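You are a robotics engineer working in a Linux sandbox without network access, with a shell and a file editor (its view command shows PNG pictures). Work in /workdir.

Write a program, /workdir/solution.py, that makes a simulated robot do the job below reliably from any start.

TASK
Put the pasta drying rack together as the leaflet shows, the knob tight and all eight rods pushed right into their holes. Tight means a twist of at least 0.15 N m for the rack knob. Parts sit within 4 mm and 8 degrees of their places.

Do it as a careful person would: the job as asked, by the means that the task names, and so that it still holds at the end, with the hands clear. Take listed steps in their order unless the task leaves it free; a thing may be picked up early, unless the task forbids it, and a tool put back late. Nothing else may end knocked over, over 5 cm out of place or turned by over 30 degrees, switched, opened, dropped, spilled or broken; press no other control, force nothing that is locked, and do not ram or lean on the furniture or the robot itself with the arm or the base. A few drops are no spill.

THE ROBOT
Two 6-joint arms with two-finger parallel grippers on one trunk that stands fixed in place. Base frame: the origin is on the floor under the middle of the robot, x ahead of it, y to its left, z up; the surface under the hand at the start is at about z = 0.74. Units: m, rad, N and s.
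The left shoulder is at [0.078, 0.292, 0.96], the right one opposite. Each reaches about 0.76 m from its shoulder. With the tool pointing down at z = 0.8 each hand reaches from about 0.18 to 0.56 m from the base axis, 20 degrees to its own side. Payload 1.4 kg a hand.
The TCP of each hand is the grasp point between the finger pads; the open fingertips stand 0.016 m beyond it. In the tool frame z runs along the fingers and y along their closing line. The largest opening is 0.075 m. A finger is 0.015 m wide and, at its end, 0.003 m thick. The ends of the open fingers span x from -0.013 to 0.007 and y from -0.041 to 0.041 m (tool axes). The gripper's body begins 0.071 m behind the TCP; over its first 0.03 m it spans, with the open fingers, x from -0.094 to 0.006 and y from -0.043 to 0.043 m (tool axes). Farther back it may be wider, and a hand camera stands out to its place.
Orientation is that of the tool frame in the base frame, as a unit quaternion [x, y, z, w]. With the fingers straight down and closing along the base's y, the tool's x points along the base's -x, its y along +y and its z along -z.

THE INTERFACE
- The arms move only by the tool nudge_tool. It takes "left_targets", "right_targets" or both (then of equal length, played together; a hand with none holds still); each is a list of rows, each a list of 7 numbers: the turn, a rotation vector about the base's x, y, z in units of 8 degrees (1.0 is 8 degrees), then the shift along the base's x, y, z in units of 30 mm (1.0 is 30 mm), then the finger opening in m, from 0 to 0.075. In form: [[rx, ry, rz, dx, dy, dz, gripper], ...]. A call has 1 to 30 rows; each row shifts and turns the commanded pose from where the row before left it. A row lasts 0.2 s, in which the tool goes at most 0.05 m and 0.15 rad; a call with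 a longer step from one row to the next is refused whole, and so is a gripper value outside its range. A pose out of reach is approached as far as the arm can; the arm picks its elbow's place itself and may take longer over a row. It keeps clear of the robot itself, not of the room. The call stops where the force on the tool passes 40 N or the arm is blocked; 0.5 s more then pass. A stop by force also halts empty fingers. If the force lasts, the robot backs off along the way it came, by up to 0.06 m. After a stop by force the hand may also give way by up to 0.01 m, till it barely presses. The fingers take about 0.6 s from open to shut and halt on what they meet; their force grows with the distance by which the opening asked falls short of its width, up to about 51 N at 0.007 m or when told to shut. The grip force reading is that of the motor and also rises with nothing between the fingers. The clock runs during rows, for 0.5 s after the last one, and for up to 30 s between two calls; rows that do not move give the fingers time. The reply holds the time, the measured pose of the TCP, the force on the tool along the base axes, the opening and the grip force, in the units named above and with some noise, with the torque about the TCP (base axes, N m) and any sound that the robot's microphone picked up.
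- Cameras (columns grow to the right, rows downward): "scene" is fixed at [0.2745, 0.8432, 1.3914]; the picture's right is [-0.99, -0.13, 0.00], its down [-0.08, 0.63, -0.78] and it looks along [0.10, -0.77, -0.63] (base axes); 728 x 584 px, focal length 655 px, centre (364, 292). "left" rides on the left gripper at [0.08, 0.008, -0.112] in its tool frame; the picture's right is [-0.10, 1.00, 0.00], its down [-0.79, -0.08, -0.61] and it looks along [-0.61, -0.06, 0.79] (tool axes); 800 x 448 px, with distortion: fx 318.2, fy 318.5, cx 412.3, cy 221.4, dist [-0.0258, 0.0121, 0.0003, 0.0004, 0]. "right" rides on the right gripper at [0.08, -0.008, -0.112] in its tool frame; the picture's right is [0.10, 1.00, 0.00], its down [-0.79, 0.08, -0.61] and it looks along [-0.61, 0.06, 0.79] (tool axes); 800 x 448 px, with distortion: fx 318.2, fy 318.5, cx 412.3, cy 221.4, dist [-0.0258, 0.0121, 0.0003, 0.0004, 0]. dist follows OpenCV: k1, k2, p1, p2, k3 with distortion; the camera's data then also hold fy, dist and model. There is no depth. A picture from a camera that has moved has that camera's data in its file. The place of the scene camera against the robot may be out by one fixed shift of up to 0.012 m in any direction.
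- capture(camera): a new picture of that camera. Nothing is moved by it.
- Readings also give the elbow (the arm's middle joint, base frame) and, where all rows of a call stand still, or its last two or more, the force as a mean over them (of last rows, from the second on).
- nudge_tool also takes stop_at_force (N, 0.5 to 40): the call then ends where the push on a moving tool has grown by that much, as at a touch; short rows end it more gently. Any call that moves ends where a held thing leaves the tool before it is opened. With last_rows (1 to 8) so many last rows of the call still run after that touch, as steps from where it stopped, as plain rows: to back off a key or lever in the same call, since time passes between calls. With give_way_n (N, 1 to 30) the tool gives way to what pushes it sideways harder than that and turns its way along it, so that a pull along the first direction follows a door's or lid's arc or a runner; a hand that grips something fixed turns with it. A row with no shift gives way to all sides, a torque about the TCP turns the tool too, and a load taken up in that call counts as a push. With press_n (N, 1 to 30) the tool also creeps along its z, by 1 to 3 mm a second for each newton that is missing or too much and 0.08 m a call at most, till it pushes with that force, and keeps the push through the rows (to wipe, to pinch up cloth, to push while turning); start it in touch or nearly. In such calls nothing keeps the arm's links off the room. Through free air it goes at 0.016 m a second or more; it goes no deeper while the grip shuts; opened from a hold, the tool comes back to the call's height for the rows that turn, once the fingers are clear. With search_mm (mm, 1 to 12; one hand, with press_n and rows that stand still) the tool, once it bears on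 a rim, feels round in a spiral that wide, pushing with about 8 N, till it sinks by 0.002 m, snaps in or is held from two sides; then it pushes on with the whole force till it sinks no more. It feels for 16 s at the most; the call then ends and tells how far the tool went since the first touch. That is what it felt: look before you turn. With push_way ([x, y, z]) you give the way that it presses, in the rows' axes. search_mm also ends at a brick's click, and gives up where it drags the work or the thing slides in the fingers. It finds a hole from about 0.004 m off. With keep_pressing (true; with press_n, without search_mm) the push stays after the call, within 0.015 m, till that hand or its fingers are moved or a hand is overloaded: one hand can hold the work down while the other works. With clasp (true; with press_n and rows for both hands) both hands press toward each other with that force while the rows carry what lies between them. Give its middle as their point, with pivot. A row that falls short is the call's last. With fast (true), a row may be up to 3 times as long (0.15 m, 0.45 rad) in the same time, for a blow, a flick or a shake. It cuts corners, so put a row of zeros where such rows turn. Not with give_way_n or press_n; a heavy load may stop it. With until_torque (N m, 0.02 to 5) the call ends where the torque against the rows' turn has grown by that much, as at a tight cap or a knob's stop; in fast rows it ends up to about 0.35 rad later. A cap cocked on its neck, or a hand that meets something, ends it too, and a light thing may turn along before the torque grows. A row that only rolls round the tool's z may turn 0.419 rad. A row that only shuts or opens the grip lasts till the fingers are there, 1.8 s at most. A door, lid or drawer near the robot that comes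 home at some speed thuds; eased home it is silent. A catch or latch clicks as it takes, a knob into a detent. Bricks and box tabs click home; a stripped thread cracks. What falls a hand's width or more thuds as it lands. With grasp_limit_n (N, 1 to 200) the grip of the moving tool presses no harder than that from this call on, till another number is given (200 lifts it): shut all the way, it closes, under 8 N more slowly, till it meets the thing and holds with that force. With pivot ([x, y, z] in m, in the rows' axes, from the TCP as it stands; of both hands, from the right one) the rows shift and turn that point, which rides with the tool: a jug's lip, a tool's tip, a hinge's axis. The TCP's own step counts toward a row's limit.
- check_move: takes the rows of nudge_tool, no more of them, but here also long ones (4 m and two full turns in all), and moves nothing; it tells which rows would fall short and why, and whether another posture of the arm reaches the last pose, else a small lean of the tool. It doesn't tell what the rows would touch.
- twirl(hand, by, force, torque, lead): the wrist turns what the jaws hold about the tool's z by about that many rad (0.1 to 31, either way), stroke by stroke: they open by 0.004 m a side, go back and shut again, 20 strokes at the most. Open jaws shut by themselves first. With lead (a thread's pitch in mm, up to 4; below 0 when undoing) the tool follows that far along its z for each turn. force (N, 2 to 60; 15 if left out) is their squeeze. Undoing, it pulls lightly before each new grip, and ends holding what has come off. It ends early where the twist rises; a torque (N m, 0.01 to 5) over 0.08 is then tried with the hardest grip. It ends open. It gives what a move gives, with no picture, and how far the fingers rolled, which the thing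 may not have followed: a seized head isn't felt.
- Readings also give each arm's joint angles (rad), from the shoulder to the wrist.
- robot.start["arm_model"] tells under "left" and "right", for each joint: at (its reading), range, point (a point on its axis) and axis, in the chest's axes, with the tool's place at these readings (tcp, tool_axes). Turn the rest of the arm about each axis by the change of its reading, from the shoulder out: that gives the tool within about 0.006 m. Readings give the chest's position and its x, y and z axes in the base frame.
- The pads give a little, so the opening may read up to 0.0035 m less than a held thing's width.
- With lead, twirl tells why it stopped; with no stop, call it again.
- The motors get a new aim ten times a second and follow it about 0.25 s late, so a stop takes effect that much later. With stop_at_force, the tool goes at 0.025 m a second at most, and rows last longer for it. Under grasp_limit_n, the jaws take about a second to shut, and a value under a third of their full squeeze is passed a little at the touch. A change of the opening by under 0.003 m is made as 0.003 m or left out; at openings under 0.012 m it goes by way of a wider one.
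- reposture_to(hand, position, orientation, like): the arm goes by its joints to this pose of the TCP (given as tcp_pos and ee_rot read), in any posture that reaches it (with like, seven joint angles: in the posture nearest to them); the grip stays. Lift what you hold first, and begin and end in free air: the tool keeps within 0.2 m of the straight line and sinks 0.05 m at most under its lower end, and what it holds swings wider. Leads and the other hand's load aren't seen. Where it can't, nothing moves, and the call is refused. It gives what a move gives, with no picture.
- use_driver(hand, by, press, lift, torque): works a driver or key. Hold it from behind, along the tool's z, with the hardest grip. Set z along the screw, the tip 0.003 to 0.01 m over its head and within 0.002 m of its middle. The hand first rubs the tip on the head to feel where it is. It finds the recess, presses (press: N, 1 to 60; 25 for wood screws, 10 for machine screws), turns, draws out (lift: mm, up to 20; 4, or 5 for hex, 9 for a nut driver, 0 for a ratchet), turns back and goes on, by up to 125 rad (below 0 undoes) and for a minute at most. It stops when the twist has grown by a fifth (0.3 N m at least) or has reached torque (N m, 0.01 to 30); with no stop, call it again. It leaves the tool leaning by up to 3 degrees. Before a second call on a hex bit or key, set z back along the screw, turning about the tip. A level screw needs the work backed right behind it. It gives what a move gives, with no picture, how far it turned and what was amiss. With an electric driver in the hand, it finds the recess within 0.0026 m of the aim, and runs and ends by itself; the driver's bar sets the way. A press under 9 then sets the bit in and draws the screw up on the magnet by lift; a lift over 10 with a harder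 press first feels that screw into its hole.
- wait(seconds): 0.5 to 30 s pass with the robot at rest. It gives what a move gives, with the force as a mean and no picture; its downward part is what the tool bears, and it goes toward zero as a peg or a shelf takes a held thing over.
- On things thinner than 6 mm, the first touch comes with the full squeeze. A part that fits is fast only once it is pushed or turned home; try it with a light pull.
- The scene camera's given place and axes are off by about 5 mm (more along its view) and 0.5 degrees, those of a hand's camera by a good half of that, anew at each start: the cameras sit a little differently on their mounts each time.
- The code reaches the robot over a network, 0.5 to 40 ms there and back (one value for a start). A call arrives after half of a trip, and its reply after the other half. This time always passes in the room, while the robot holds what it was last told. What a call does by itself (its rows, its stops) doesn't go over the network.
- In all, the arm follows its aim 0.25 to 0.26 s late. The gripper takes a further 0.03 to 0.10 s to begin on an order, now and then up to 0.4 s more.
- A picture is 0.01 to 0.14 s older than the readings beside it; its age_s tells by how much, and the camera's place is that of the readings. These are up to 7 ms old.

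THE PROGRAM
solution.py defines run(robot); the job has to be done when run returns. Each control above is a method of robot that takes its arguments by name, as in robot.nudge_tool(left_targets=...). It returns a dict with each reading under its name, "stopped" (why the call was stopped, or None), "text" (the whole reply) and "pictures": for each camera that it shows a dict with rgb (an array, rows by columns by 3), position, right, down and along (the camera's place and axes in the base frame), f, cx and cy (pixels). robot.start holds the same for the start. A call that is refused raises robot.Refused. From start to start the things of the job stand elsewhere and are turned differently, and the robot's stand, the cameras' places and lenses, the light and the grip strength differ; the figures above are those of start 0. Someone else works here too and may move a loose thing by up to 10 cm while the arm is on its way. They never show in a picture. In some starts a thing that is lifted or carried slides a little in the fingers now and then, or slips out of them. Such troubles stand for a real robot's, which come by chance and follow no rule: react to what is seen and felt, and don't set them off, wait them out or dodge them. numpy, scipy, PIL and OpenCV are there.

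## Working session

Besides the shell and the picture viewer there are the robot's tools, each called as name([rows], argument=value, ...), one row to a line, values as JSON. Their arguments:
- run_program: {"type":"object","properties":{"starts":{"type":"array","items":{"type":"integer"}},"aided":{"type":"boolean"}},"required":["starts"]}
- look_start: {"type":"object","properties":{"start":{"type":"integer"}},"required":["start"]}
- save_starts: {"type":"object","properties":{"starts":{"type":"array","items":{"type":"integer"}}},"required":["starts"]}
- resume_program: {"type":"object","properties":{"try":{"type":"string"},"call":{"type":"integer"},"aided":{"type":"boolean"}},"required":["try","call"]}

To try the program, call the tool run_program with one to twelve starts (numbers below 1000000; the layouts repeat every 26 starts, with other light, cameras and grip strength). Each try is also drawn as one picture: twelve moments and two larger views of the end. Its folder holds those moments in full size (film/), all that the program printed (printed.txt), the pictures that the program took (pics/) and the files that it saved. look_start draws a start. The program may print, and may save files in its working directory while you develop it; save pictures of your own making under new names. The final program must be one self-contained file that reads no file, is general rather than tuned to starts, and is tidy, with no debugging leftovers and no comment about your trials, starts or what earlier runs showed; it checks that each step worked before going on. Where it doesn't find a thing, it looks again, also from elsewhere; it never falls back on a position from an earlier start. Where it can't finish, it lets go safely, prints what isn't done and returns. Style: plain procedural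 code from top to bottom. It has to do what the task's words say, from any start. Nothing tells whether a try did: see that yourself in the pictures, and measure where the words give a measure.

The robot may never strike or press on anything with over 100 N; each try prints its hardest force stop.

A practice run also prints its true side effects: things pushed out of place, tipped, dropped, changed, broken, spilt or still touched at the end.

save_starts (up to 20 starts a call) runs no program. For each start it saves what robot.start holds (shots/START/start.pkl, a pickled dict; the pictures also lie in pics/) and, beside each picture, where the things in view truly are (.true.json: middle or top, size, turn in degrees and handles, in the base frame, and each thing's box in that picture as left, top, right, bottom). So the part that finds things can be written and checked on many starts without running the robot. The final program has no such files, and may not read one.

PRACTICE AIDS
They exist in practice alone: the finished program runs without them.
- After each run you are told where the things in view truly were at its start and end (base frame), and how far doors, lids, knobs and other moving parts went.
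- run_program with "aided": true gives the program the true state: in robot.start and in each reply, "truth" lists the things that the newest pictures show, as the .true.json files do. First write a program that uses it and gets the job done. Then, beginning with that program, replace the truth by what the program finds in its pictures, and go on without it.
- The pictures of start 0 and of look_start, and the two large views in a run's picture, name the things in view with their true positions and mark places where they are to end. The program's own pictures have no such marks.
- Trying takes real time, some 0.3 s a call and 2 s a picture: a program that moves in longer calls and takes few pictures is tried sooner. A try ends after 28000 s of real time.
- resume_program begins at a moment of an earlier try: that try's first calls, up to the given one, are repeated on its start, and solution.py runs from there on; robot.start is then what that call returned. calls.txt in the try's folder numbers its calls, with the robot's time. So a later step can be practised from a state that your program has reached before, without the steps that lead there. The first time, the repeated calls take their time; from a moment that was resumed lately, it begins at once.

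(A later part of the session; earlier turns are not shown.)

```bash
cd /workdir; cat src/vision.py; 
```

```text
# ---------------------------------------------------------------- pictures

def project(pic, X):
    """Pixels of points given in the camera's frame."""
    k1, k2, p1, p2, k3 = pic.get("dist", np.zeros(5))
    z = np.maximum(X[..., 2], 0.01)
    x, y = X[..., 0] / z, X[..., 1] / z
    r2 = np.minimum(x * x + y * y, 4.0)
    k = 1 + r2 * (k1 + r2 * (k2 + r2 * k3))
    return np.stack([pic["cx"] + pic["f"] * (x * k + 2 * p1 * x * y + p2 * (r2 + 2 * x * x)),
                     pic["cy"] + pic.get("fy", pic["f"]) * (y * k + p1 * (r2 + 2 * y * y) + 2 * p2 * x * y)], -1)


def stated_pose(pic):
    u, _, v = np.linalg.svd(np.array([pic["right"], pic["down"], pic["along"]]).T)
    return pose(pic["position"], u @ v)


def in_frame(pic, P, uv, border=5):
    h, w = pic["rgb"].shape[:2]
    return (P[..., 2] > 0.03) & (uv[..., 0] > border) & (uv[..., 0] < w - 1 - border) & (uv[..., 1] > border) & (uv[..., 1] < h - 1 - border)


def lookup(image, uv):
    return cv2.remap(image, uv.astype(np.float32), None, cv2.INTER_LINEAR, borderMode=cv2.BORDER_REPLICATE)


def ramp(x, zero, one):
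    return np.clip((x - zero) / (one - zero), 0, 1)


def tints(rgb):
    """Per pixel: red against blue, green against both, and lightness, all as logarithms."""
    L = np.log(cv2.GaussianBlur(rgb.astype(np.float32), (0, 0), 0.8) + 4)
    return np.dstack([L[..., 0] - L[..., 2], L[..., 1] - (L[..., 0] + L[..., 2]) / 2, L.mean(2)])


def colour_maps(tint):
    """How much each pixel looks like each material, from its tint relative to the table's."""
    u, v, light = tint[..., 0], tint[..., 1], tint[..., 2]
    warm = ramp(u, 0.25, 0.45) * ramp(v, -0.22, -0.12) * ramp(v, 0.3, 0.2)
    maps = {"red": ramp(v, -0.15, -0.3) * ramp(u, 0.4, 0.6),
            "green": ramp(v, 0.18, 0.35) * ramp(u, 0.5, 0.3),
            "wood": warm * ramp(v, -0.01, 0.035) * ramp(light, -1.1, -0.6),
            "brown": warm * ramp(v, 0.06, 0.02) * ramp(light, 0.2, -0.2),
            "white": ramp(u, 0.04, 0.12) * ramp(u, 0.48, 0.38) * ramp(np.abs(v), 0.12, 0.06) * ramp(light, -0.5, -0.2),
            "table": ramp(np.abs(u), 0.14, 0.07) * ramp(np.abs(v), 0.1, 0.05) * ramp(np.abs(light), 0.9, 0.6)}
    return {name: m.astype(np.float32) for name, m in maps.items()}


def outline(shape, eye):
    """The edge samples that face an eye in the shape's frame: point, tangent, way out, and whether on the silhouette."""
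    E = shape["edges"]
    sight = eye - E[:, :3]
    sight /= np.linalg.norm(sight, axis=1, keepdims=True)
    facing = np.column_stack([(sight * E[:, 6:9]).sum(1), (sight * E[:, 9:12]).sum(1)])
    keep = facing.max(1) > 0.12
    X, tangent, out, rim = E[keep, :3], E[keep, 3:6], (E[:, 6:9] + E[:, 9:12])[keep], facing[keep].min(1) < 0.06
    r, z, nr, nz = shape["lathe"].T
    c = (r + nz / nr * (z - eye[2])) / (np.hypot(eye[0], eye[1]) + 1e-9)
    ok = np.abs(c) < 0.95
    for s in (-1, 1) if ok.any() else ():
        a = np.arctan2(eye[1], eye[0]) + s * np.arccos(c[ok])
        P = np.column_stack([r[ok] * np.cos(a), r[ok] * np.sin(a), z[ok]])
        normal = np.column_stack([nr[ok] * np.cos(a), nr[ok] * np.sin(a), nz[ok]])
        along = np.cross(normal, eye - P)
        X, out, rim = np.vstack([X, P]), np.vstack([out, normal]), np.concatenate([rim, np.ones(len(P), bool)])
        tangent = np.vstack([tangent, along / np.linalg.norm(along, axis=1, keepdims=True)])
    return X, tangent, out, rim


def behind_solids(P, solids, grow):
    """Which points are hidden by convex bodies, all in the camera's frame."""
    slope = solids[:, :, :3] @ P.T
    t = (grow - solids[:, :, 3:]) / np.where(np.abs(slope) < 1e-9, 1e-9, slope)
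    enter = np.where(slope <= -1e-9, t, 0).max(1)
    leave = np.where(slope > -1e-9, t, 1).min(1)
    return (np.maximum(enter, 0) < np.minimum(leave, 1)).any(0)


def behind_balls(P, balls):
    reach = np.linalg.norm(P, axis=1) + 1e-9
    along = balls[:, :3] @ P.T / reach
    aside = (balls[:, :3] ** 2).sum(1)[:, None] - along ** 2
    return ((aside < balls[:, 3:] ** 2) & (along > 0.01) & (along < reach)).any(0)


def edge_samples(pic, shape, T, solids, balls):
    """The visible edge samples of a shape whose pose in the camera's frame is T."""
    X, tangent, out, rim = outline(shape, inv(T)[:3, 3])
    P = apply(T, X)
    uv = project(pic, P)
    along = project(pic, P + 1e-3 * tangent @ T[:3, :3].T) - uv
    size = np.linalg.norm(along, axis=1) + 1e-9
    keep = in_frame(pic, P, uv) & (size * P[:, 2] > 2e-4 * pic["f"])
    keep[keep] = ~behind_solids(P[keep], shape["solids"] @ inv(T), -2e-4)
    keep[keep] = ~(behind_solids(P[keep], solids, 0.001) | behind_balls(P[keep], balls))
    normal = np.column_stack([along[:, 1], -along[:, 0]]) / size[:, None]
    outward = ((project(pic, P + 1e-3 * out @ T[:3, :3].T) - uv) * normal).sum(1)
    normal[outward < 0] *= -1
    return {"X": X[keep], "uv": uv[keep], "normal": normal[keep], "rim": rim[keep], "weight": np.minimum(1, 0.7 * size[keep])}


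def find_edges(pic, colour, S, reach):
    """Adds to each sample the four likeliest edges along its normal: their offsets and merits."""
    count = len(S["uv"])
    k = np.arange(-reach - 4, reach + 4.1, 0.5)
    along = np.column_stack([-S["normal"][:, 1], S["normal"][:, 0]])
    at = S["uv"][:, None, None] + k[:, None] * S["normal"][:, None, None] + np.arange(-2, 3)[:, None, None] * along[:, None, None]
    at = at.reshape(count * 5, len(k), 2).astype(np.float32)
    profile = cv2.remap(pic["smooth"], at, None, cv2.INTER_CUBIC, borderMode=cv2.BORDER_REPLICATE).reshape(count, 5, -1, 3).mean(1)
    likeness = lookup(pic["maps"][colour], at).reshape(count, 5, -1).mean(1)
    slope = np.pad(np.linalg.norm(profile[:, 2:] - profile[:, :-2], axis=2), ((0, 0), (1, 1)))
    mid, before, after = slope[:, 8:-8], slope[:, 7:-9], slope[:, 9:-7]
    inside, outside = np.maximum(likeness[:, 3:-13], likeness[:, 5:-11]), likeness[:, 14:-2]
    as_rim = (0.05 + 0.95 * inside) * (1 - 0.5 * outside)
    as_crease = 0.05 + 0.55 * np.minimum(1, 2 * np.minimum(inside, outside) + 0.5 * np.maximum(inside, outside))
    merit = ((mid > before) & (mid >= after)) * mid ** 2 / (mid ** 2 + 25) * np.where(S["rim"][:, None], as_rim, as_crease)
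    offset = k[8:-8] + 0.25 * (after - before) / np.maximum(2 * mid - before - after, 1e-6) + 0.15 * S["rim"][:, None]
    best = np.argsort(-merit, 1)[:, :4]
    S["offset"], S["merit"] = np.take_along_axis(offset, best, 1), np.take_along_axis(merit, best, 1)


def edge_rows(pic, S, T):
    """How far each sample lies along its normal under the pose T, and how that changes with a twist of the shape."""
    P = apply(T, S["X"])
    uv = project(pic, P)
    g = np.column_stack([((project(pic, P + 1e-5 * T[:3, i]) - uv) * S["normal"]).sum(1) for i in range(3)]) / 1e-5
    return ((uv - S["uv"]) * S["normal"]).sum(1), np.hstack([g, np.cross(S["X"], g)])


def match_edges(S, now, spread):
    """For each sample, the way to its edge and the trust in that."""
    gap = S["offset"] - now[:, None]
    w = S["merit"] * np.exp(-0.5 * (gap / np.reshape(spread, (-1, 1))) ** 2)
    total = w.sum(1)
    return (w * gap).sum(1) / np.maximum(total, 1e-9), np.minimum(total, 1) * total / (total + 0.05)
```

```bash
cd /workdir; cat src/belief.py
```

```text
# ---------------------------------------------------------------- what is known: one Kalman filter for arms, cameras and parts

STIFFNESS = np.array([80.0, 80.0, 80.0, 10.0, 10.0, 10.0])
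OFFSET, FLEX, PLAY, BACKLASH, SLACK, STAND, MOUNT, LENGTH = (slice(0, 6), slice(6, 12), slice(12, 18), slice(18, 24),
                                                             slice(24, 30), slice(30, 36), slice(36, 42), slice(42, 44))
SLACK_SIZE = np.array([1.2, 0.8, 0.8, 1.5, 1.5, 1.5]) * 1e-3
ARM_DOUBT = np.concatenate([[0.02, 0.025, 0.025, 0.06, 0.05, 0.04], [0.002, 0.002, 0.003, 0.008, 0.008, 0.005],
                            [0, 0, 0, 0.003, 0.002, 0.001], [0.002, 0, 0, 0.001, 0.001, 0.001], SLACK_SIZE,
                            [0.006] * 3 + [0.015] * 3, [0.002] * 3 + [0.006] * 3, [0.001] * 2])
NAMES = ["scene"] + list(SHAPES)
SLOT = {hand: slice(44 * i, 44 * i + 44) for i, hand in enumerate(SIDE)}
SLOT.update({name: slice(88 + 6 * i, 94 + 6 * i) for i, name in enumerate(NAMES)})
SIZE = 88 + 6 * len(NAMES)

ARMS = {}
THINGS = {}
WORLD = {}


def moved(T, twist):
    return T @ pose(twist[:3], turn(twist[3:]))


def skew(v):
    return np.array([[0, -v[2], v[1]], [v[2], 0, -v[0]], [-v[1], v[0], 0]])


def adjoint(T):
    A = np.zeros((6, 6))
    A[:3, :3] = A[3:, 3:] = T[:3, :3]
    A[:3, 3:] = skew(T[:3, 3]) @ T[:3, :3]
    return A


def weight_torque(hand, q):
    points, axes, T = chain(hand, q)
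    centres = np.array([points[1], points[1:3].mean(0), points[2:4].mean(0), 0.3 * points[3] + 0.7 * points[4],
                        points[4] + 0.03 * T[:3, 2], points[4] + 0.09 * T[:3, 2]])
    weights = 9.81 * np.array([0, 1.24, 0.85, 0.46, 0.35, 0.55])
    lever = np.array([weights[j:] @ (centres[j:] - points[j]) for j in range(6)])
    return lever[:, 0] * axes[:, 1] - lever[:, 1] * axes[:, 0]


def error_terms(hand, q):
    """The matrix that turns an arm's error figures into the difference between true and read joint angles."""
    arm = ARMS[hand]
    torque = weight_torque(hand, q) + arm["load"]
    sag = torque - [0, 9, 4.2, 0, 0, 0]
    return np.hstack([np.diag(d) for d in (np.ones(6), sag, np.tanh(torque / 0.06), arm["way"], np.ones(6))])


def true_joints(hand, q):
    return q + error_terms(hand, q) @ ARMS[hand]["errors"][:30]


def stand_pose(hand):
    return moved(np.eye(4), ARMS[hand]["errors"][STAND])


def tool_state(hand, q=None):
    """The true pose of the tool, and its twist in the base frame for each figure of the filter."""
    q = ARMS[hand]["q"] if q is None else q
    errors, terms = ARMS[hand]["errors"], error_terms(hand, q)
    points, axes, T = chain(hand, q + terms @ errors[:30])
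    links = np.array([unit(points[2] - points[1]), unit(points[3] - points[2])]).T
    J = np.zeros((6, SIZE))
    part = J[:, SLOT[hand]]
    part[:, :30] = adjoint(stand_pose(hand)) @ np.vstack([np.cross(points, axes).T, axes.T]) @ terms
    part[:, STAND] = np.eye(6)
    part[:3, LENGTH] = links
    return stand_pose(hand) @ shifted(T, links @ errors[LENGTH]), J


def tool_pose(hand, q=None):
    return tool_state(hand, q)[0]


def joints_for(hand, T):
    """The joint readings at which the tool truly has the pose T, and the room left to the limits."""
    aim = inv(stand_pose(hand)) @ T
    ideal, room = solve_arm(hand, aim)
    points = chain(hand, ideal)[0]
    stretch = np.array([unit(points[2] - points[1]), unit(points[3] - points[2])]).T @ ARMS[hand]["errors"][LENGTH]
    ideal, room = solve_arm(hand, shifted(aim, -stretch))
    q = 2 * ideal - true_joints(hand, ideal)
    q = q + ideal - true_joints(hand, q)
    straight = 3 * (1 - np.cos(max(0.0, min(q[2], ideal[2]) - np.arctan2(FOREARM[1], FOREARM[0]))))
    return q, min((q - LOW).min(), (HIGH - q).min(), straight if room > -0.3 else room)


def state(name):
    """The pose of a hand or a thing, and its twist in the base frame for each figure of the filter."""
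    if name in SIDE:
        return tool_state(name)
    thing = THINGS[name]
    T, J = state(thing["parent"]) if thing["parent"] else (np.eye(4), np.zeros((6, SIZE)))
    T = T @ thing["T"]
    J[:, SLOT[name]] += adjoint(T)
    return T, J


def where(name):
    if name in SIDE:
        return tool_pose(name)
    parent = THINGS[name]["parent"]
    return where(parent) @ THINGS[name]["T"] if parent else THINGS[name]["T"].copy()


def mount_pose(hand):
    return moved(ARMS[hand]["mount"], ARMS[hand]["errors"][MOUNT])


def camera_state(pic):
    if pic["camera"] == "scene":
        return state("scene")
    hand = pic["camera"]
    T, J = tool_state(hand)
    T = T @ mount_pose(hand)
    J[:, SLOT[hand]][:, MOUNT] += adjoint(T)
    return T, J


def carrier(name):
    """The hand that carries a thing, or None."""
    while name and name not in SIDE:
        name = THINGS[name]["parent"]
    return name


def loosen(name, doubt, frame=None):
    """Adds doubt about a thing's pose: three shifts and three turns in a frame, or about its middle along the base's axes."""
    T = where(name)
    A = adjoint(inv(T) @ (pose(T[:3, 3]) if frame is None else frame))
    WORLD["P"][SLOT[name], SLOT[name]] += A @ np.diag(np.square(doubt)) @ A.T


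def put(name, T, doubt, parent=None):
    """Starts afresh on a thing, at the pose T in its parent's frame."""
    THINGS[name] = {"T": T.copy(), "parent": parent}
    WORLD["P"][SLOT[name], :] = WORLD["P"][:, SLOT[name]] = 0
    loosen(name, doubt)


def hand_over(name, parent):
    """From now on the thing moves with another parent; what is known about it is kept."""
    T, J = state(name)
    base, K = state(parent) if parent else (np.eye(4), 0)
    A, P = adjoint(inv(T)) @ (J - K), WORLD["P"]
    rows = A @ P
    P[SLOT[name], :], P[:, SLOT[name]] = rows, rows.T
    P[SLOT[name], SLOT[name]] = rows @ A.T
    THINGS[name] = {"T": inv(base) @ T, "parent": parent}


def snapshot():
    return {hand: ARMS[hand]["errors"] for hand in SIDE}, {name: thing["T"] for name, thing in THINGS.items()}


def restore(saved, change=np.zeros(SIZE)):
    for hand, errors in saved[0].items():
        ARMS[hand]["errors"] = errors + change[SLOT[hand]]
    for name, T in saved[1].items():
        THINGS[name]["T"] = moved(T, change[SLOT[name]])


def note_joints(hand, q):
    """Takes in new joint readings; the part of the arm's error that follows no rule fades as the joints move."""
    arm, P = ARMS[hand], WORLD["P"]
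    step = q - arm["q"]
    arm["way"] = np.clip(arm["way"] + step / 0.003, -1, 1)
    arm["q"] = q
    keep = np.exp(-np.abs(step).sum() / 1.2)
    index = np.arange(SIZE)[SLOT[hand]][SLACK]
    arm["errors"] = arm["errors"].copy()
    arm["errors"][SLACK] *= keep
    P[index, :] *= keep
    P[:, index] *= keep
    P[index, index] += (1 - keep ** 2) * SLACK_SIZE ** 2


def develop(pic, camera):
    """Adds the smoothed picture and its colour maps; colours are judged against the table's, as this camera sees it."""
    pic = dict(pic, camera=camera)
    tint = tints(pic["rgb"])
    C = camera_state(pic)[0]
    grid = np.array([(x, y, TABLE) for x in np.arange(0.38, 0.64, 0.01) for y in np.arange(-0.5, 0.5, 0.01)])
    P = apply(inv(C), grid)
    uv = project(pic, P)
    seen = in_frame(pic, P, uv)
    solids, balls = screens(pic, C, [])
    seen[seen] = ~(behind_solids(P[seen], solids, 0.004) | behind_balls(P[seen], balls))
    if seen.sum() > 150:
        values = lookup(tint, uv[seen][None])[0]
        values = values[values[:, 0] < np.percentile(values[:, 0], 30) + 0.05]
        WORLD["table tint"].setdefault(camera, []).append(np.median(values, 0))
    known = WORLD["table tint"].get(camera, [np.array([-0.2, 0.0, 4.5])])
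    pic["smooth"] = cv2.GaussianBlur(pic["rgb"].astype(np.float32), (0, 0), 0.6)
    pic["maps"] = colour_maps(tint - np.median(known, 0))
    return pic


def screens(pic, C, names):
    """The convex bodies and balls, in the camera's frame, that can hide things: the robot and the named parts."""
    solids, balls = [TRUNK_SOLID[None] @ C], []
    for hand in SIDE:
        solids.append(gripper_solids(round(ARMS[hand]["width"], 3)) @ inv(tool_pose(hand)) @ C)
        if hand != pic["camera"]:
            centres, radii = arm_balls(hand, ARMS[hand]["q"][None], 0.0)
            balls.append(np.column_stack([apply(inv(C), centres[0]), radii])[FINGER_BALLS:])
    solids += [SHAPES[name]["solids"] @ inv(where(name)) @ C for name in names]
    return np.vstack(solids), np.vstack(balls)


def view_of(pic, names):
    """The visible edge samples of the named things, as they are believed to lie."""
    C = camera_state(pic)[0]
    solids, balls = screens(pic, C, [])
    poses = {name: inv(C) @ where(name) for name in THINGS if name in SHAPES}
    bodies = {name: SHAPES[name]["solids"] @ inv(T) for name, T in poses.items()}
    found = {}
    for name in names:
        sight = unit(poses[name][:3, 3])
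        near = [bodies[n] for n, T in poses.items() if n != name and np.linalg.norm(np.cross(T[:3, 3], sight)) < 0.28]
        S = edge_samples(pic, SHAPES[name], poses[name], np.vstack([solids] + near), balls)
        if S["weight"].sum() > 5:
            found[name] = S
    return found


def relative_state(pic, names):
    """The things' poses in the camera's frame, and their own twists for each figure of the filter."""
    C, K = camera_state(pic)
    states = [state(name) for name in names]
    return [inv(C) @ T for T, _ in states], np.vstack([adjoint(inv(T)) @ (J - K) for T, J in states])


def picture_doubt(T):
    """What one picture cannot tell of a pose T in the camera's frame, however many edges it shows."""
    sight = T[:3, 3] @ T[:3, :3]
    return block_diag(np.eye(3) * (7e-4 * max(T[2, 3], 0.15)) ** 2 + np.outer(sight, sight) * 0.003 ** 2, np.eye(3) * 0.002 ** 2)


def fit_picture(pic, names):
    """Bends the belief until the named things' edges lie on the picture's.

    Returns how well each thing agrees (0 to 1) and the covariance that would follow."""
    saved, P = snapshot(), WORLD["P"]
    change, shrink = np.zeros(SIZE), 1.0
    names = list(view_of(pic, names))
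    if not names:
        return {}, P
    count = len(names)
    poses, A = relative_state(pic, names)
    floor = block_diag(*[picture_doubt(T) for T in poses])
    first = A @ P @ A.T
    own = np.zeros(6 * count)
    for _ in range(9):
        views = view_of(pic, names)
        poses, A = relative_state(pic, names)
        prior = A @ P @ A.T + floor
        start = A @ change + own
        twist = own.copy()
        widest = 0.0
        for i, name in enumerate(names):
            if name in views:
                S, k = views[name], slice(6 * i, 6 * i + 6)
                J = edge_rows(pic, S, poses[i])[1]
                S["spread"] = np.clip(shrink * np.minimum(1.5 * np.sqrt(np.abs(((J @ first[k, k]) * J).sum(1))) + 1, 24), 0.8, None)
                widest = max(widest, S["spread"].max())
                find_edges(pic, SHAPES[name]["colour"], S, int(2 * S["spread"].max() + 2))
        for _ in range(3):
            H, pull = np.zeros((6 * count, 6 * count)), np.zeros(6 * count)
            for i, name in enumerate(names):
                if name in views:
                    S, k = views[name], slice(6 * i, 6 * i + 6)
                    now, S["J"] = edge_rows(pic, S, moved(poses[i], twist[k]))
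                    gap, S["trust"] = match_edges(S, now, S["spread"])
                    w = S["trust"] * S["weight"] / S["spread"] ** 2 * np.where(S["rim"], 1, np.minimum(1, 2 / S["spread"]))
                    H[k, k], pull[k] = S["J"].T @ (S["J"] * w[:, None]), S["J"].T @ (w * gap)
            gain = np.linalg.inv(np.eye(6 * count) + H @ prior)
            force = gain @ (pull + H @ (start + twist - own))
            twist = prior @ force - start + own
        change, own = P @ A.T @ force, floor @ force
        restore(saved, change)
        if widest < 0.81:
            break
        shrink *= 0.6
    AP = A @ P
    after = P - AP.T @ gain @ H @ AP
    return {name: agreement(S) for name, S in views.items()}, (after + after.T) / 2


def agreement(S):
    """The share of a thing's edges that were found, with an eye on the direction in which the fewest were."""
    found = np.minimum(1, S["trust"] / np.where(S["rim"], 0.45, 0.3))
    weight = S["weight"] * np.where(S["rim"], 1, 0.5)
    n = S["normal"]
    spare = 1.5 * np.eye(2)
    least = eigh(n.T @ (n * (weight * found)[:, None]) + 0.7 * spare, n.T @ (n * weight[:, None]) + spare, eigvals_only=True)[0]
    return float(np.sqrt(max(least, 0) * (weight @ found) / weight.sum()))


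def measure(pic, names, need=0.62):
    """Updates the belief from the things that the picture agrees with, and returns each one's agreement."""
    saved, scores = snapshot(), {}
    while names:
        now, P = fit_picture(pic, names)
        scores.update(now)
        names = [name for name in now if now[name] >= need]
        if len(names) == len(now):
            WORLD["P"] = P
            break
        restore(saved)
    return scores


def take_in(A, miss, doubt):
    """Updates the belief from a plain measurement: A times the filter's figures lies off by miss."""
    P = WORLD["P"]
    gain = np.linalg.solve(A @ P @ A.T + np.diag(np.square(doubt)), A @ P).T
    restore(snapshot(), gain @ miss)
    P = P - gain @ A @ P
    WORLD["P"] = (P + P.T) / 2


def aim_camera(pic, names):
    """Turns a hand camera's believed pose until the named parts lie on patches of their colours."""
    C, J = camera_state(pic)
    A = adjoint(inv(C)) @ J
    spread, centre = A @ WORLD["P"] @ A.T, np.zeros(6)
    solids, balls = screens(pic, C, [])
    points = {}
    for name in names:
        P = apply(inv(C) @ where(name), SHAPES[name]["balls"][:, :3])
        P = P[in_frame(pic, P, project(pic, P), -30) & ~behind_solids(P, solids, 0.004) & ~behind_balls(P, balls)]
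        if len(P):
            points[name] = P
    if len(points) < 2:
        return
    inverse, chance = np.linalg.inv(spread), np.random.default_rng(0)
    for blur, count in ((5, 4000), (3, 1500), (2, 1000), (1.5, 1000)):
        twists = chance.multivariate_normal(centre, spread, count)
        turns = Rotation.from_rotvec(twists[:, 3:]).as_matrix()
        soft = {colour: cv2.GaussianBlur(pic["maps"][colour], (0, 0), blur) for colour in {SHAPES[n]["colour"] for n in points}}
        merit = -0.03 * ((twists @ inverse) * twists).sum(1)
        for name, P in points.items():
            P = (P - twists[:, None, :3]) @ turns
            uv = project(pic, P)
            merit += np.where(in_frame(pic, P, uv, 0), lookup(soft[SHAPES[name]["colour"]], uv), 0.3).mean(1)
        best = twists[np.argsort(-merit)[:30]]
        centre, spread = best[:8].mean(0), np.cov(best.T) + 0.05 * spread
    take_in(A[3:], centre[3:] + np.cross(unit(np.vstack(list(points.values())).mean(0)), centre[:3]) / 0.5, [0.012, 0.012, 0.03])


def doubt_between(name, other, point):
    """The covariance, in the base's axes, of where a point and the turn of one thing lie against another."""
    J = state(name)[1] - (state(other)[1] if other else 0)
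    A = adjoint(pose(-np.asarray(point))) @ J
    return A @ WORLD["P"] @ A.T


# ---------------------------------------------------------------- the robot's body

TRUNK_BOXES = [(pose([0.05, 0, 0.83]), np.array([0.125, 0.44, 0.032])), (pose([-0.03, 0, 1.3]), np.array([0.04, 0.04, 0.5])),
               (pose([0.06, 0.3, 0.92]), np.array([0.05, 0.055, 0.08])), (pose([0.06, -0.3, 0.92]), np.array([0.05, 0.055, 0.08]))]
TRUNK_SOLID = solid([(x, y, z) for x in (-0.075, 0.18) for y in (-0.445, 0.445) for z in (0.79, 0.862)])
FINGER = np.array([(-0.002, 0.002, 0.013, 0.003), (0.003, 0.002, 0.012, 0.003), (0.002, 0.003, 0.003, 0.004), (-0.01, 0.003, 0.002, 0.004),
                   (0.001, 0.005, -0.012, 0.006), (-0.018, 0.005, -0.012, 0.006), (-0.002, 0.009, -0.032, 0.01), (-0.028, 0.009, -0.032, 0.01),
                   (-0.007, 0.015, -0.057, 0.015), (-0.033, 0.015, -0.057, 0.015), (-0.058, 0.015, -0.06, 0.015)])
FINGER_BALLS = 2 * len(FINGER)
PALM = np.array([(x, y, -0.085, 0.019) for x in (-0.011, -0.044, -0.077) for y in (-0.027, 0, 0.027)]
                + [(-0.044, 0, -0.125, 0.036), (-0.044, 0, -0.166, 0.038), (0.0, 0, -0.125, 0.011), (0.02, 0, -0.122, 0.011),
                   (0.04, 0, -0.12, 0.011), (0.06, 0, -0.118, 0.011), (0.082, 0, -0.115, 0.023)])


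def arm_balls(hand, Q, width, extra=np.zeros((0, 4))):
    """Balls that cover the arm, and extra ones in the tool frame, for each row of joint readings: centres and radii."""
    middle = Q[len(Q) // 2]
    Q = Q + true_joints(hand, middle) - middle
    fingers = [FINGER * [1, s, 1, 1] + [0, s * width / 2, 0, 0] for s in (-1, 1)]
    local = np.vstack(fingers + [PALM, extra])
    centres = []
    for q in Q:
        points, axes, T = chain(hand, q)
        bulge = SIDE[hand] * axes[4]
        links = [points[4] + 0.055 * bulge, (points[3] + points[4]) / 2 + 0.04 * bulge, points[3]]
        links += [points[2] + (points[3] - points[2]) * f for f in (0.8, 0.6, 0.4, 0.2, 0)]
        links += [points[1] + (points[2] - points[1]) * f for f in (0.8, 0.6, 0.4)]
        centres.append(np.vstack([apply(T, local[:, :3]), links]))
    radii = np.concatenate([local[:, 3], [0.038, 0.036, 0.042, 0.04, 0.042, 0.045, 0.055, 0.055, 0.048, 0.04, 0.038]])
    return apply(stand_pose(hand), centres), radii
```

```bash
cd /workdir; cat src/motion.py
```

```text
# ---------------------------------------------------------------- moving soft, rubbing joints

FRICTION = np.array([5.0, 9.5, 9.0, 8.0, 6.0, 6.0]) * 1e-3
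LEVER = np.array([0.55, 0.6, 0.45, 0.3, 0.2, 0.15])
MASS = {LOWER: 0.14, UPPER: 0.14, POST: 0.08, RED: 0.05, GREEN: 0.05, SPACER: 0.015, KNOB: 0.015}
OPEN = 0.075


class Setback(Exception):
    """A step did not go as planned."""


def read_joints(reply, hand):
    """The joint readings, sharpened with the more finely given place of the TCP."""
    q = np.delete(np.array(reply[hand + "_joint angles"], float), 2)
    points, axes, T = chain(hand, q)
    J = np.cross(axes, T[:3, 3] - points).T
    return q + J.T @ np.linalg.solve(J @ J.T + 0.06 * np.eye(3), reply[hand + "_tcp_pos"] - T[:3, 3])


def begin(robot):
    start = robot.start
    WORLD.update({"robot": robot, "P": np.zeros((SIZE, SIZE)), "table tint": {}, "scores": {}, "rests": [], "leaflet": None,
                  "chance": np.random.default_rng(1)})
    THINGS.clear()
    for hand in SIDE:
        q = read_joints(start, hand)
        ARMS[hand] = {"q": q, "aim": q.copy(), "errors": np.zeros(44), "way": np.zeros(6), "load": np.zeros(6),
                      "lag": np.column_stack([np.zeros(6), FRICTION]), "lag doubt": np.array([np.diag([0.006, 0.0025]) ** 2] * 6),
                      "width": start[hand + "_grip_width"], "opening": OPEN,
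                      "mount": inv(forward(hand, q)) @ stated_pose(start["pictures"][hand])}
        WORLD["P"][SLOT[hand], SLOT[hand]] = np.diag(ARM_DOUBT ** 2)
    put("scene", stated_pose(start["pictures"]["scene"]), [0.008] * 3 + [0.008] * 3)


def ask(control, **arguments):
    """Calls one of the robot's controls and takes in the readings of its reply."""
    reply = getattr(WORLD["robot"], control)(**arguments)
    for hand in SIDE:
        note_joints(hand, read_joints(reply, hand))
        ARMS[hand]["width"] = reply[hand + "_grip_width"]
    return reply


def carried(hand):
    return [name for name in THINGS if carrier(name) == hand]


def jacobian(hand, q, point):
    """How a point that rides with the tool, and the tool's turn, follow the joints."""
    points, axes, T = chain(hand, q)
    return np.vstack([np.cross(axes, apply(T, point) - points).T, axes.T])


def load_torque(hand, q, push=np.zeros(3), point=np.zeros(3)):
    """The torque on the joints from what the hand carries, and from its push on the world at a point of the tool."""
    torque = -jacobian(hand, q, point)[:3].T @ push
    for name in carried(hand):
        if THINGS[name]["parent"] == hand:
            torque -= 9.81 * MASS.get(name, 0.007) * jacobian(hand, q, THINGS[name]["T"][:3, 3])[2]
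    return torque


def rows_through(hand, aims):
    """The rows that lead the commanded pose through the given joint angles."""
    rows, A = [], forward(hand, ARMS[hand]["aim"])
    for aim in aims:
        B = forward(hand, aim)
        rows.append(np.concatenate([turn_vector(B[:3, :3] @ A[:3, :3].T) / np.radians(8), (B[:3, 3] - A[:3, 3]) / 0.03]))
        A = B
    return rows


def play(aims, **options):
    """Sends each hand's commanded joint angles, a row each; returns the last reply."""
    count = max(len(rows) for rows in aims.values())
    rows = {hand: rows_through(hand, list(aims[hand]) + [aims[hand][-1]] * (count - len(aims[hand]))) for hand in aims}
    pieces = [int(max(max(np.linalg.norm(r[i][:3]) / 1.07, np.linalg.norm(r[i][3:]) / 1.66) for r in rows.values())) + 1 for i in range(count)]
    rows = {hand: [[*map(float, row / n), ARMS[hand]["opening"]] for row, n in zip(rows[hand], pieces) for _ in range(n)] for hand in rows}
    for first in range(0, sum(pieces), 30):
        reply = ask("nudge_tool", **{hand + "_targets": rows[hand][first:first + 30] for hand in rows}, **options)
        if "out of reach" in reply["text"]:
            reply["stopped"] = reply["stopped"] or "an arm fell short"
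        if reply["stopped"]:
            for hand in aims:
                lose_aim(hand)
            return reply
    for hand in aims:
        ARMS[hand]["aim"] = np.array(aims[hand][-1])
    return reply


def lose_aim(hand):
    """After the robot has set the commanded pose by itself, it is taken to lie where the tool is."""
    ARMS[hand]["aim"] = ARMS[hand]["q"] + ARMS[hand]["lag"][:, 0]
    ARMS[hand]["lag doubt"][:, 0, 0] += 0.015 ** 2


def leading_aims(hand, Q):
    """Commands that lead the wanted joint angles by droop, load and friction; also how each joint is last pulled."""
    arm = ARMS[hand]
    droop, friction = arm["lag"].T
    pull = np.clip((arm["aim"] - arm["q"] - droop + load_torque(hand, arm["q"]) / STIFFNESS) / friction, -1, 1)
    aims, last = [], arm["q"]
    for q in Q:
        pull = np.clip(pull + (q - last) / 0.001, -1, 1)
        aims.append(q + droop + friction * pull - load_torque(hand, q) / STIFFNESS)
        last = q
    return aims, pull


def learn_lag(hand, pull, steps):
    """Refines each joint's droop and friction from where a move through free air has ended."""
    arm = ARMS[hand]
    lag = arm["aim"] - arm["q"] + arm["load"] / STIFFNESS
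    way = np.abs(steps).sum(0)
    for j in range(6):
        P, h = arm["lag doubt"][j], np.array([1, pull[j]])
        P += np.diag([0.006, 0.001]) ** 2 * min(way.sum(), 1.0) + 1e-7 * np.eye(2)
        if abs(pull[j]) == 1 and way[j] > 0.0015:
            gain = P @ h / (h @ P @ h + 0.0015 ** 2)
            arm["lag"][j] += gain * (lag[j] - h @ arm["lag"][j])
            P -= np.outer(gain, h @ P)
    arm["lag"][:, 1] = np.clip(arm["lag"][:, 1], 0.4 * FRICTION, 2.2 * FRICTION)


def follow(paths, free=True):
    """Leads each hand along rows of joint readings."""
    starts = {hand: ARMS[hand]["q"] for hand in paths}
    led = {hand: leading_aims(hand, Q) for hand, Q in paths.items()}
    reply = play({hand: aims for hand, (aims, _) in led.items()})
    for hand, Q in paths.items():
        ARMS[hand]["load"] = load_torque(hand, ARMS[hand]["q"])
        if free and not reply["stopped"]:
            learn_lag(hand, led[hand][1], np.diff([starts[hand], *Q], axis=0))
    if reply["stopped"]:
        raise Setback("a move was stopped: %s" % reply["stopped"])
    return reply


def timed(hand, Q, pace=1.0):
    """Rows along a line of joint angles that start and end gently."""
    poses = [forward(hand, q) for q in Q]
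    effort = [max(np.linalg.norm(B[:3, 3] - A[:3, 3]) / 0.04, np.linalg.norm(turn_vector(B[:3, :3] @ A[:3, :3].T)) / 0.125, 1e-6)
              for A, B in zip(poses, poses[1:])]
    along = np.concatenate([[0], np.cumsum(effort)]) / pace
    count = int(np.ceil(along[-1] + 1.4))
    steps = np.minimum(1, np.minimum(0.45 * np.arange(1, count + 1), 0.28 * np.arange(count, 0, -1)))
    return np.column_stack([np.interp(np.cumsum(steps) / steps.sum() * along[-1], along, column) for column in np.transpose(Q)])


def between(A, B, count):
    """Poses on the straight way from A to B, with both ends."""
    w = turn_vector(B[:3, :3] @ A[:3, :3].T)
    return [pose(A[:3, 3] + f * (B[:3, 3] - A[:3, 3]), turn(f * w) @ A[:3, :3]) for f in np.linspace(0, 1, count + 1)]


def reached(hand, poses):
    """The joint readings for a list of true tool poses."""
    solved = [joints_for(hand, T) for T in poses]
    if min(room for _, room in solved) < 0.012:
        raise Setback("a pose lies out of the %s arm's reach" % hand)
    return [q for q, _ in solved]


def straight_rows(hand, T, pace):
    A = tool_pose(hand)
    count = int(np.linalg.norm(T[:3, 3] - A[:3, 3]) / 0.015 + np.linalg.norm(turn_vector(T[:3, :3] @ A[:3, :3].T)) / 0.1) + 1
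    return timed(hand, [ARMS[hand]["q"]] + reached(hand, between(A, T, count)[1:]), pace)


def go_straight(hand, T, pace=0.5, free=True):
    return follow({hand: straight_rows(hand, T, pace)}, free)


def fine_step(hand, T, point, weights):
    """The joint step that best brings the tool to T, seeing that every joint that moves lands a little off.

    The point is in the tool frame; the weights turn its miss, and that of the tool's turn, into shares of what is allowed."""
    A = tool_pose(hand)
    miss = weights @ np.concatenate([apply(T, point) - apply(A, point), turn_vector(T[:3, :3] @ A[:3, :3].T)])
    J = weights @ jacobian(hand, true_joints(hand, ARMS[hand]["q"]), point)
    best = (miss @ miss, np.zeros(6))
    for used in list(product((False, True), repeat=6))[1:]:
        K, step = J[:, list(used)], np.zeros(6)
        step[list(used)] = np.linalg.solve(K.T @ K + 50 * np.eye(K.shape[1]), K.T @ miss)
        cost = np.sum((J @ step - miss) ** 2) + 0.0012 ** 2 * np.sum(K ** 2)
        if cost < best[0] and np.abs(step[list(used)]).min() > 0.002:
            best = (cost, step)
    return np.linalg.norm(miss), best[1]


def allowing(across, along, angle, way=UP):
    """Weights for a miss across and along a way, and for a miss in the turn."""
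    return block_diag((np.eye(3) - np.outer(way, way)) / across + np.outer(way, way) / along, np.eye(3) / angle)


def settle(aims, tries=4):
    """Corrects each hand until it is at its aim (pose, point, weights); returns the worst miss as a share of what is allowed."""
    for attempt in range(tries + 1):
        steps = {hand: fine_step(hand, *aim) for hand, aim in aims.items()}
        paths = {hand: timed(hand, [ARMS[hand]["q"], ARMS[hand]["q"] + step], 0.5) if miss > 12 else [ARMS[hand]["q"] + step]
                 for hand, (miss, step) in steps.items() if miss > 1 and step.any()}
        if not paths or attempt == tries:
            return max(miss for miss, _ in steps.values())
        follow(paths)


def grip(hand, opening, **options):
    """Opens or shuts the fingers where they are."""
    ARMS[hand]["opening"] = float(np.clip(opening, 0, OPEN))
    return play({hand: [ARMS[hand]["aim"]]}, **options)


# ---------------------------------------------------------------- keeping clear of things

HAND_BALLS = FINGER_BALLS + len(PALM)


def rest_boxes(rest):
    return [(rest @ pose([0, 0, 0.003]), np.array([0.06, 0.09, 0.003]))] + [
        (rest @ pose([x, 0, 0.01]), np.array([0.005, 0.09, 0.01])) for x in (-0.046, 0.046)]


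def fixture_boxes():
    leaflet = [] if WORLD["leaflet"] is None else [(WORLD["leaflet"], np.array([0.055, 0.23, 0.16]))]
    return leaflet + [box for rest in WORLD["rests"] for box in rest_boxes(rest)]


def surroundings(hand, skip=(), other=None):
    """What an arm has to keep clear of: boxes, and the balls of the other arm, or of none if other is False."""
    boxes = [box for name in THINGS if name in SHAPES and name not in skip and (carrier(name) or "") != hand for box in part_boxes(name)]
    if other is False:
        return boxes + fixture_boxes(), np.zeros((0, 3)), np.zeros(0)
    arm = ARMS[OTHER[hand]]
    centres, radii = arm_balls(OTHER[hand], np.array([arm["q"]] if other is None else other), arm["width"])
    return boxes + fixture_boxes(), centres.reshape(-1, 3), np.tile(radii, len(centres))


def balls_of(name, T):
    return np.column_stack([apply(T, SHAPES[name]["balls"][:, :3]), SHAPES[name]["balls"][:, 3]])


def load_balls(hand):
    return np.vstack([np.zeros((0, 4))] + [balls_of(name, inv(tool_pose(hand)) @ where(name)) for name in carried(hand)])


def gaps(hand, Q, width, around, extra=np.zeros((0, 4))):
    """For each row of joint readings, the least gap between the arm with its load and all around it.

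    The arm's bulk has to keep farther off than the fingers, and the other arm farther still."""
    boxes, others, other_radii = around
    centres, radii = arm_balls(hand, np.asarray(Q), width, extra)
    radii = radii + np.where((np.arange(len(radii)) >= FINGER_BALLS) & (radii > 0.0185), 0.005, 0)
    low, high = centres.min((0, 1)) - 0.1, centres.max((0, 1)) + 0.1
    near = [(T, half) for T, half in boxes if np.linalg.norm(T[:3, 3] - np.clip(T[:3, 3], low, high)) < np.linalg.norm(half)]
    gap = np.minimum(box_distance(centres, near), centres[..., 2] - TABLE) - radii
    front = HAND_BALLS + len(extra) + 3
    gap = np.minimum(gap.min(1), (box_distance(centres[:, :front], TRUNK_BOXES) - radii[:front]).min(1))
    if len(others):
        apart = cdist(centres.reshape(-1, 3), others) - other_radii
        gap = np.minimum(gap, (apart.min(1).reshape(len(centres), -1) - radii).min(1) - 0.012)
    return gap


def rough_joints(hand, T):
    """As joints_for, but quick, and with room kept for the true angles as well as for the readings."""
    true, room = solve_arm(hand, inv(stand_pose(hand)) @ T)
    q = true - ARMS[hand]["errors"][OFFSET]
    bend = min(q[2], true[2]) - np.arctan2(FOREARM[1], FOREARM[0])
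    return q, min((np.minimum(q, true) - LOW).min(), (HIGH - np.maximum(q, true)).min(), 0.25 * bend - 0.01 if room > 0 else room)


def joint_line(vias):
    pieces = [np.linspace(a, b, int(np.abs(b - a) @ LEVER / 0.03) + 2)[1:] for a, b in zip(vias, vias[1:])]
    return np.vstack([vias[0]] + pieces)


def route(hand, goal, around=None, margin=0.03):
    """A line of joint readings from where the arm is to the goal that keeps clear of everything."""
    start, chance = ARMS[hand]["q"], WORLD["chance"]
    around, extra = around or surroundings(hand), load_balls(hand)
    width = max(ARMS[hand]["width"], ARMS[hand]["opening"])
    ends = gaps(hand, [start, goal], width, around, extra)

    def shortfall(vias):
        Q = joint_line([start] + vias + [goal])
        tools = np.array([forward(hand, q)[:3, 3] for q in Q])
        need = np.minimum(*[end - 0.002 + 0.25 * np.linalg.norm(tools - tools[i], axis=1) for i, end in ((0, ends[0]), (-1, ends[1]))])
        lack = np.minimum(need, margin) - gaps(hand, Q, width, around, extra)
        return 60 * max(lack.max(), 0) + 0.1 * np.abs(np.diff(Q, axis=0)).max(1).sum(), lack.max(), vias

    def raised(q, up, back):
        T = forward(hand, q)
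        T = shifted(T, up * UP - back * unit((T[:3, 3] - arm_base(hand)) * [1, 1, 0]))
        return np.clip(solve_arm(hand, T)[0], LOW + 0.05, HIGH - 0.05) + [0, 0, 0.2 * (solve_arm(hand, T)[1] < 0), 0, 0, 0]

    best = shortfall([])
    for attempt in range(260):
        if best[1] <= 0 and (not best[2] or attempt >= 10) or best[1] < 0.3 * margin and attempt >= 100:
            break
        if attempt < 10 or attempt % 3 == 0 or not best[2]:
            up, back = chance.uniform(0, 0.04 + 0.03 * min(attempt, 8), 2), chance.uniform(-0.02, 0.03 * min(attempt, 8), 2)
            f = chance.uniform(0, 0.4)
            vias = [raised(start + f * (goal - start), up[0], back[0]), raised(goal + f * (start - goal), up[1], back[1])]
        else:
            vias = [np.clip(q + chance.normal(0, chance.choice([0.06, 0.15, 0.4]), 6) * chance.integers(0, 2, 6), LOW + 0.05, HIGH - 0.05) for q in best[2]]
            vias = [np.maximum(q, [-9, -9, 0.35, -9, -9, -9]) for q in vias]
        best = min(best, shortfall(vias), key=lambda b: b[0])
    if best[1] > 0.7 * margin:
        raise Setback("the %s arm finds no clear way" % hand)
    return joint_line([start] + best[2] + [goal])


def travel(hand, T, around=None):
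    return follow({hand: timed(hand, route(hand, reached(hand, [T])[0], around))})
```

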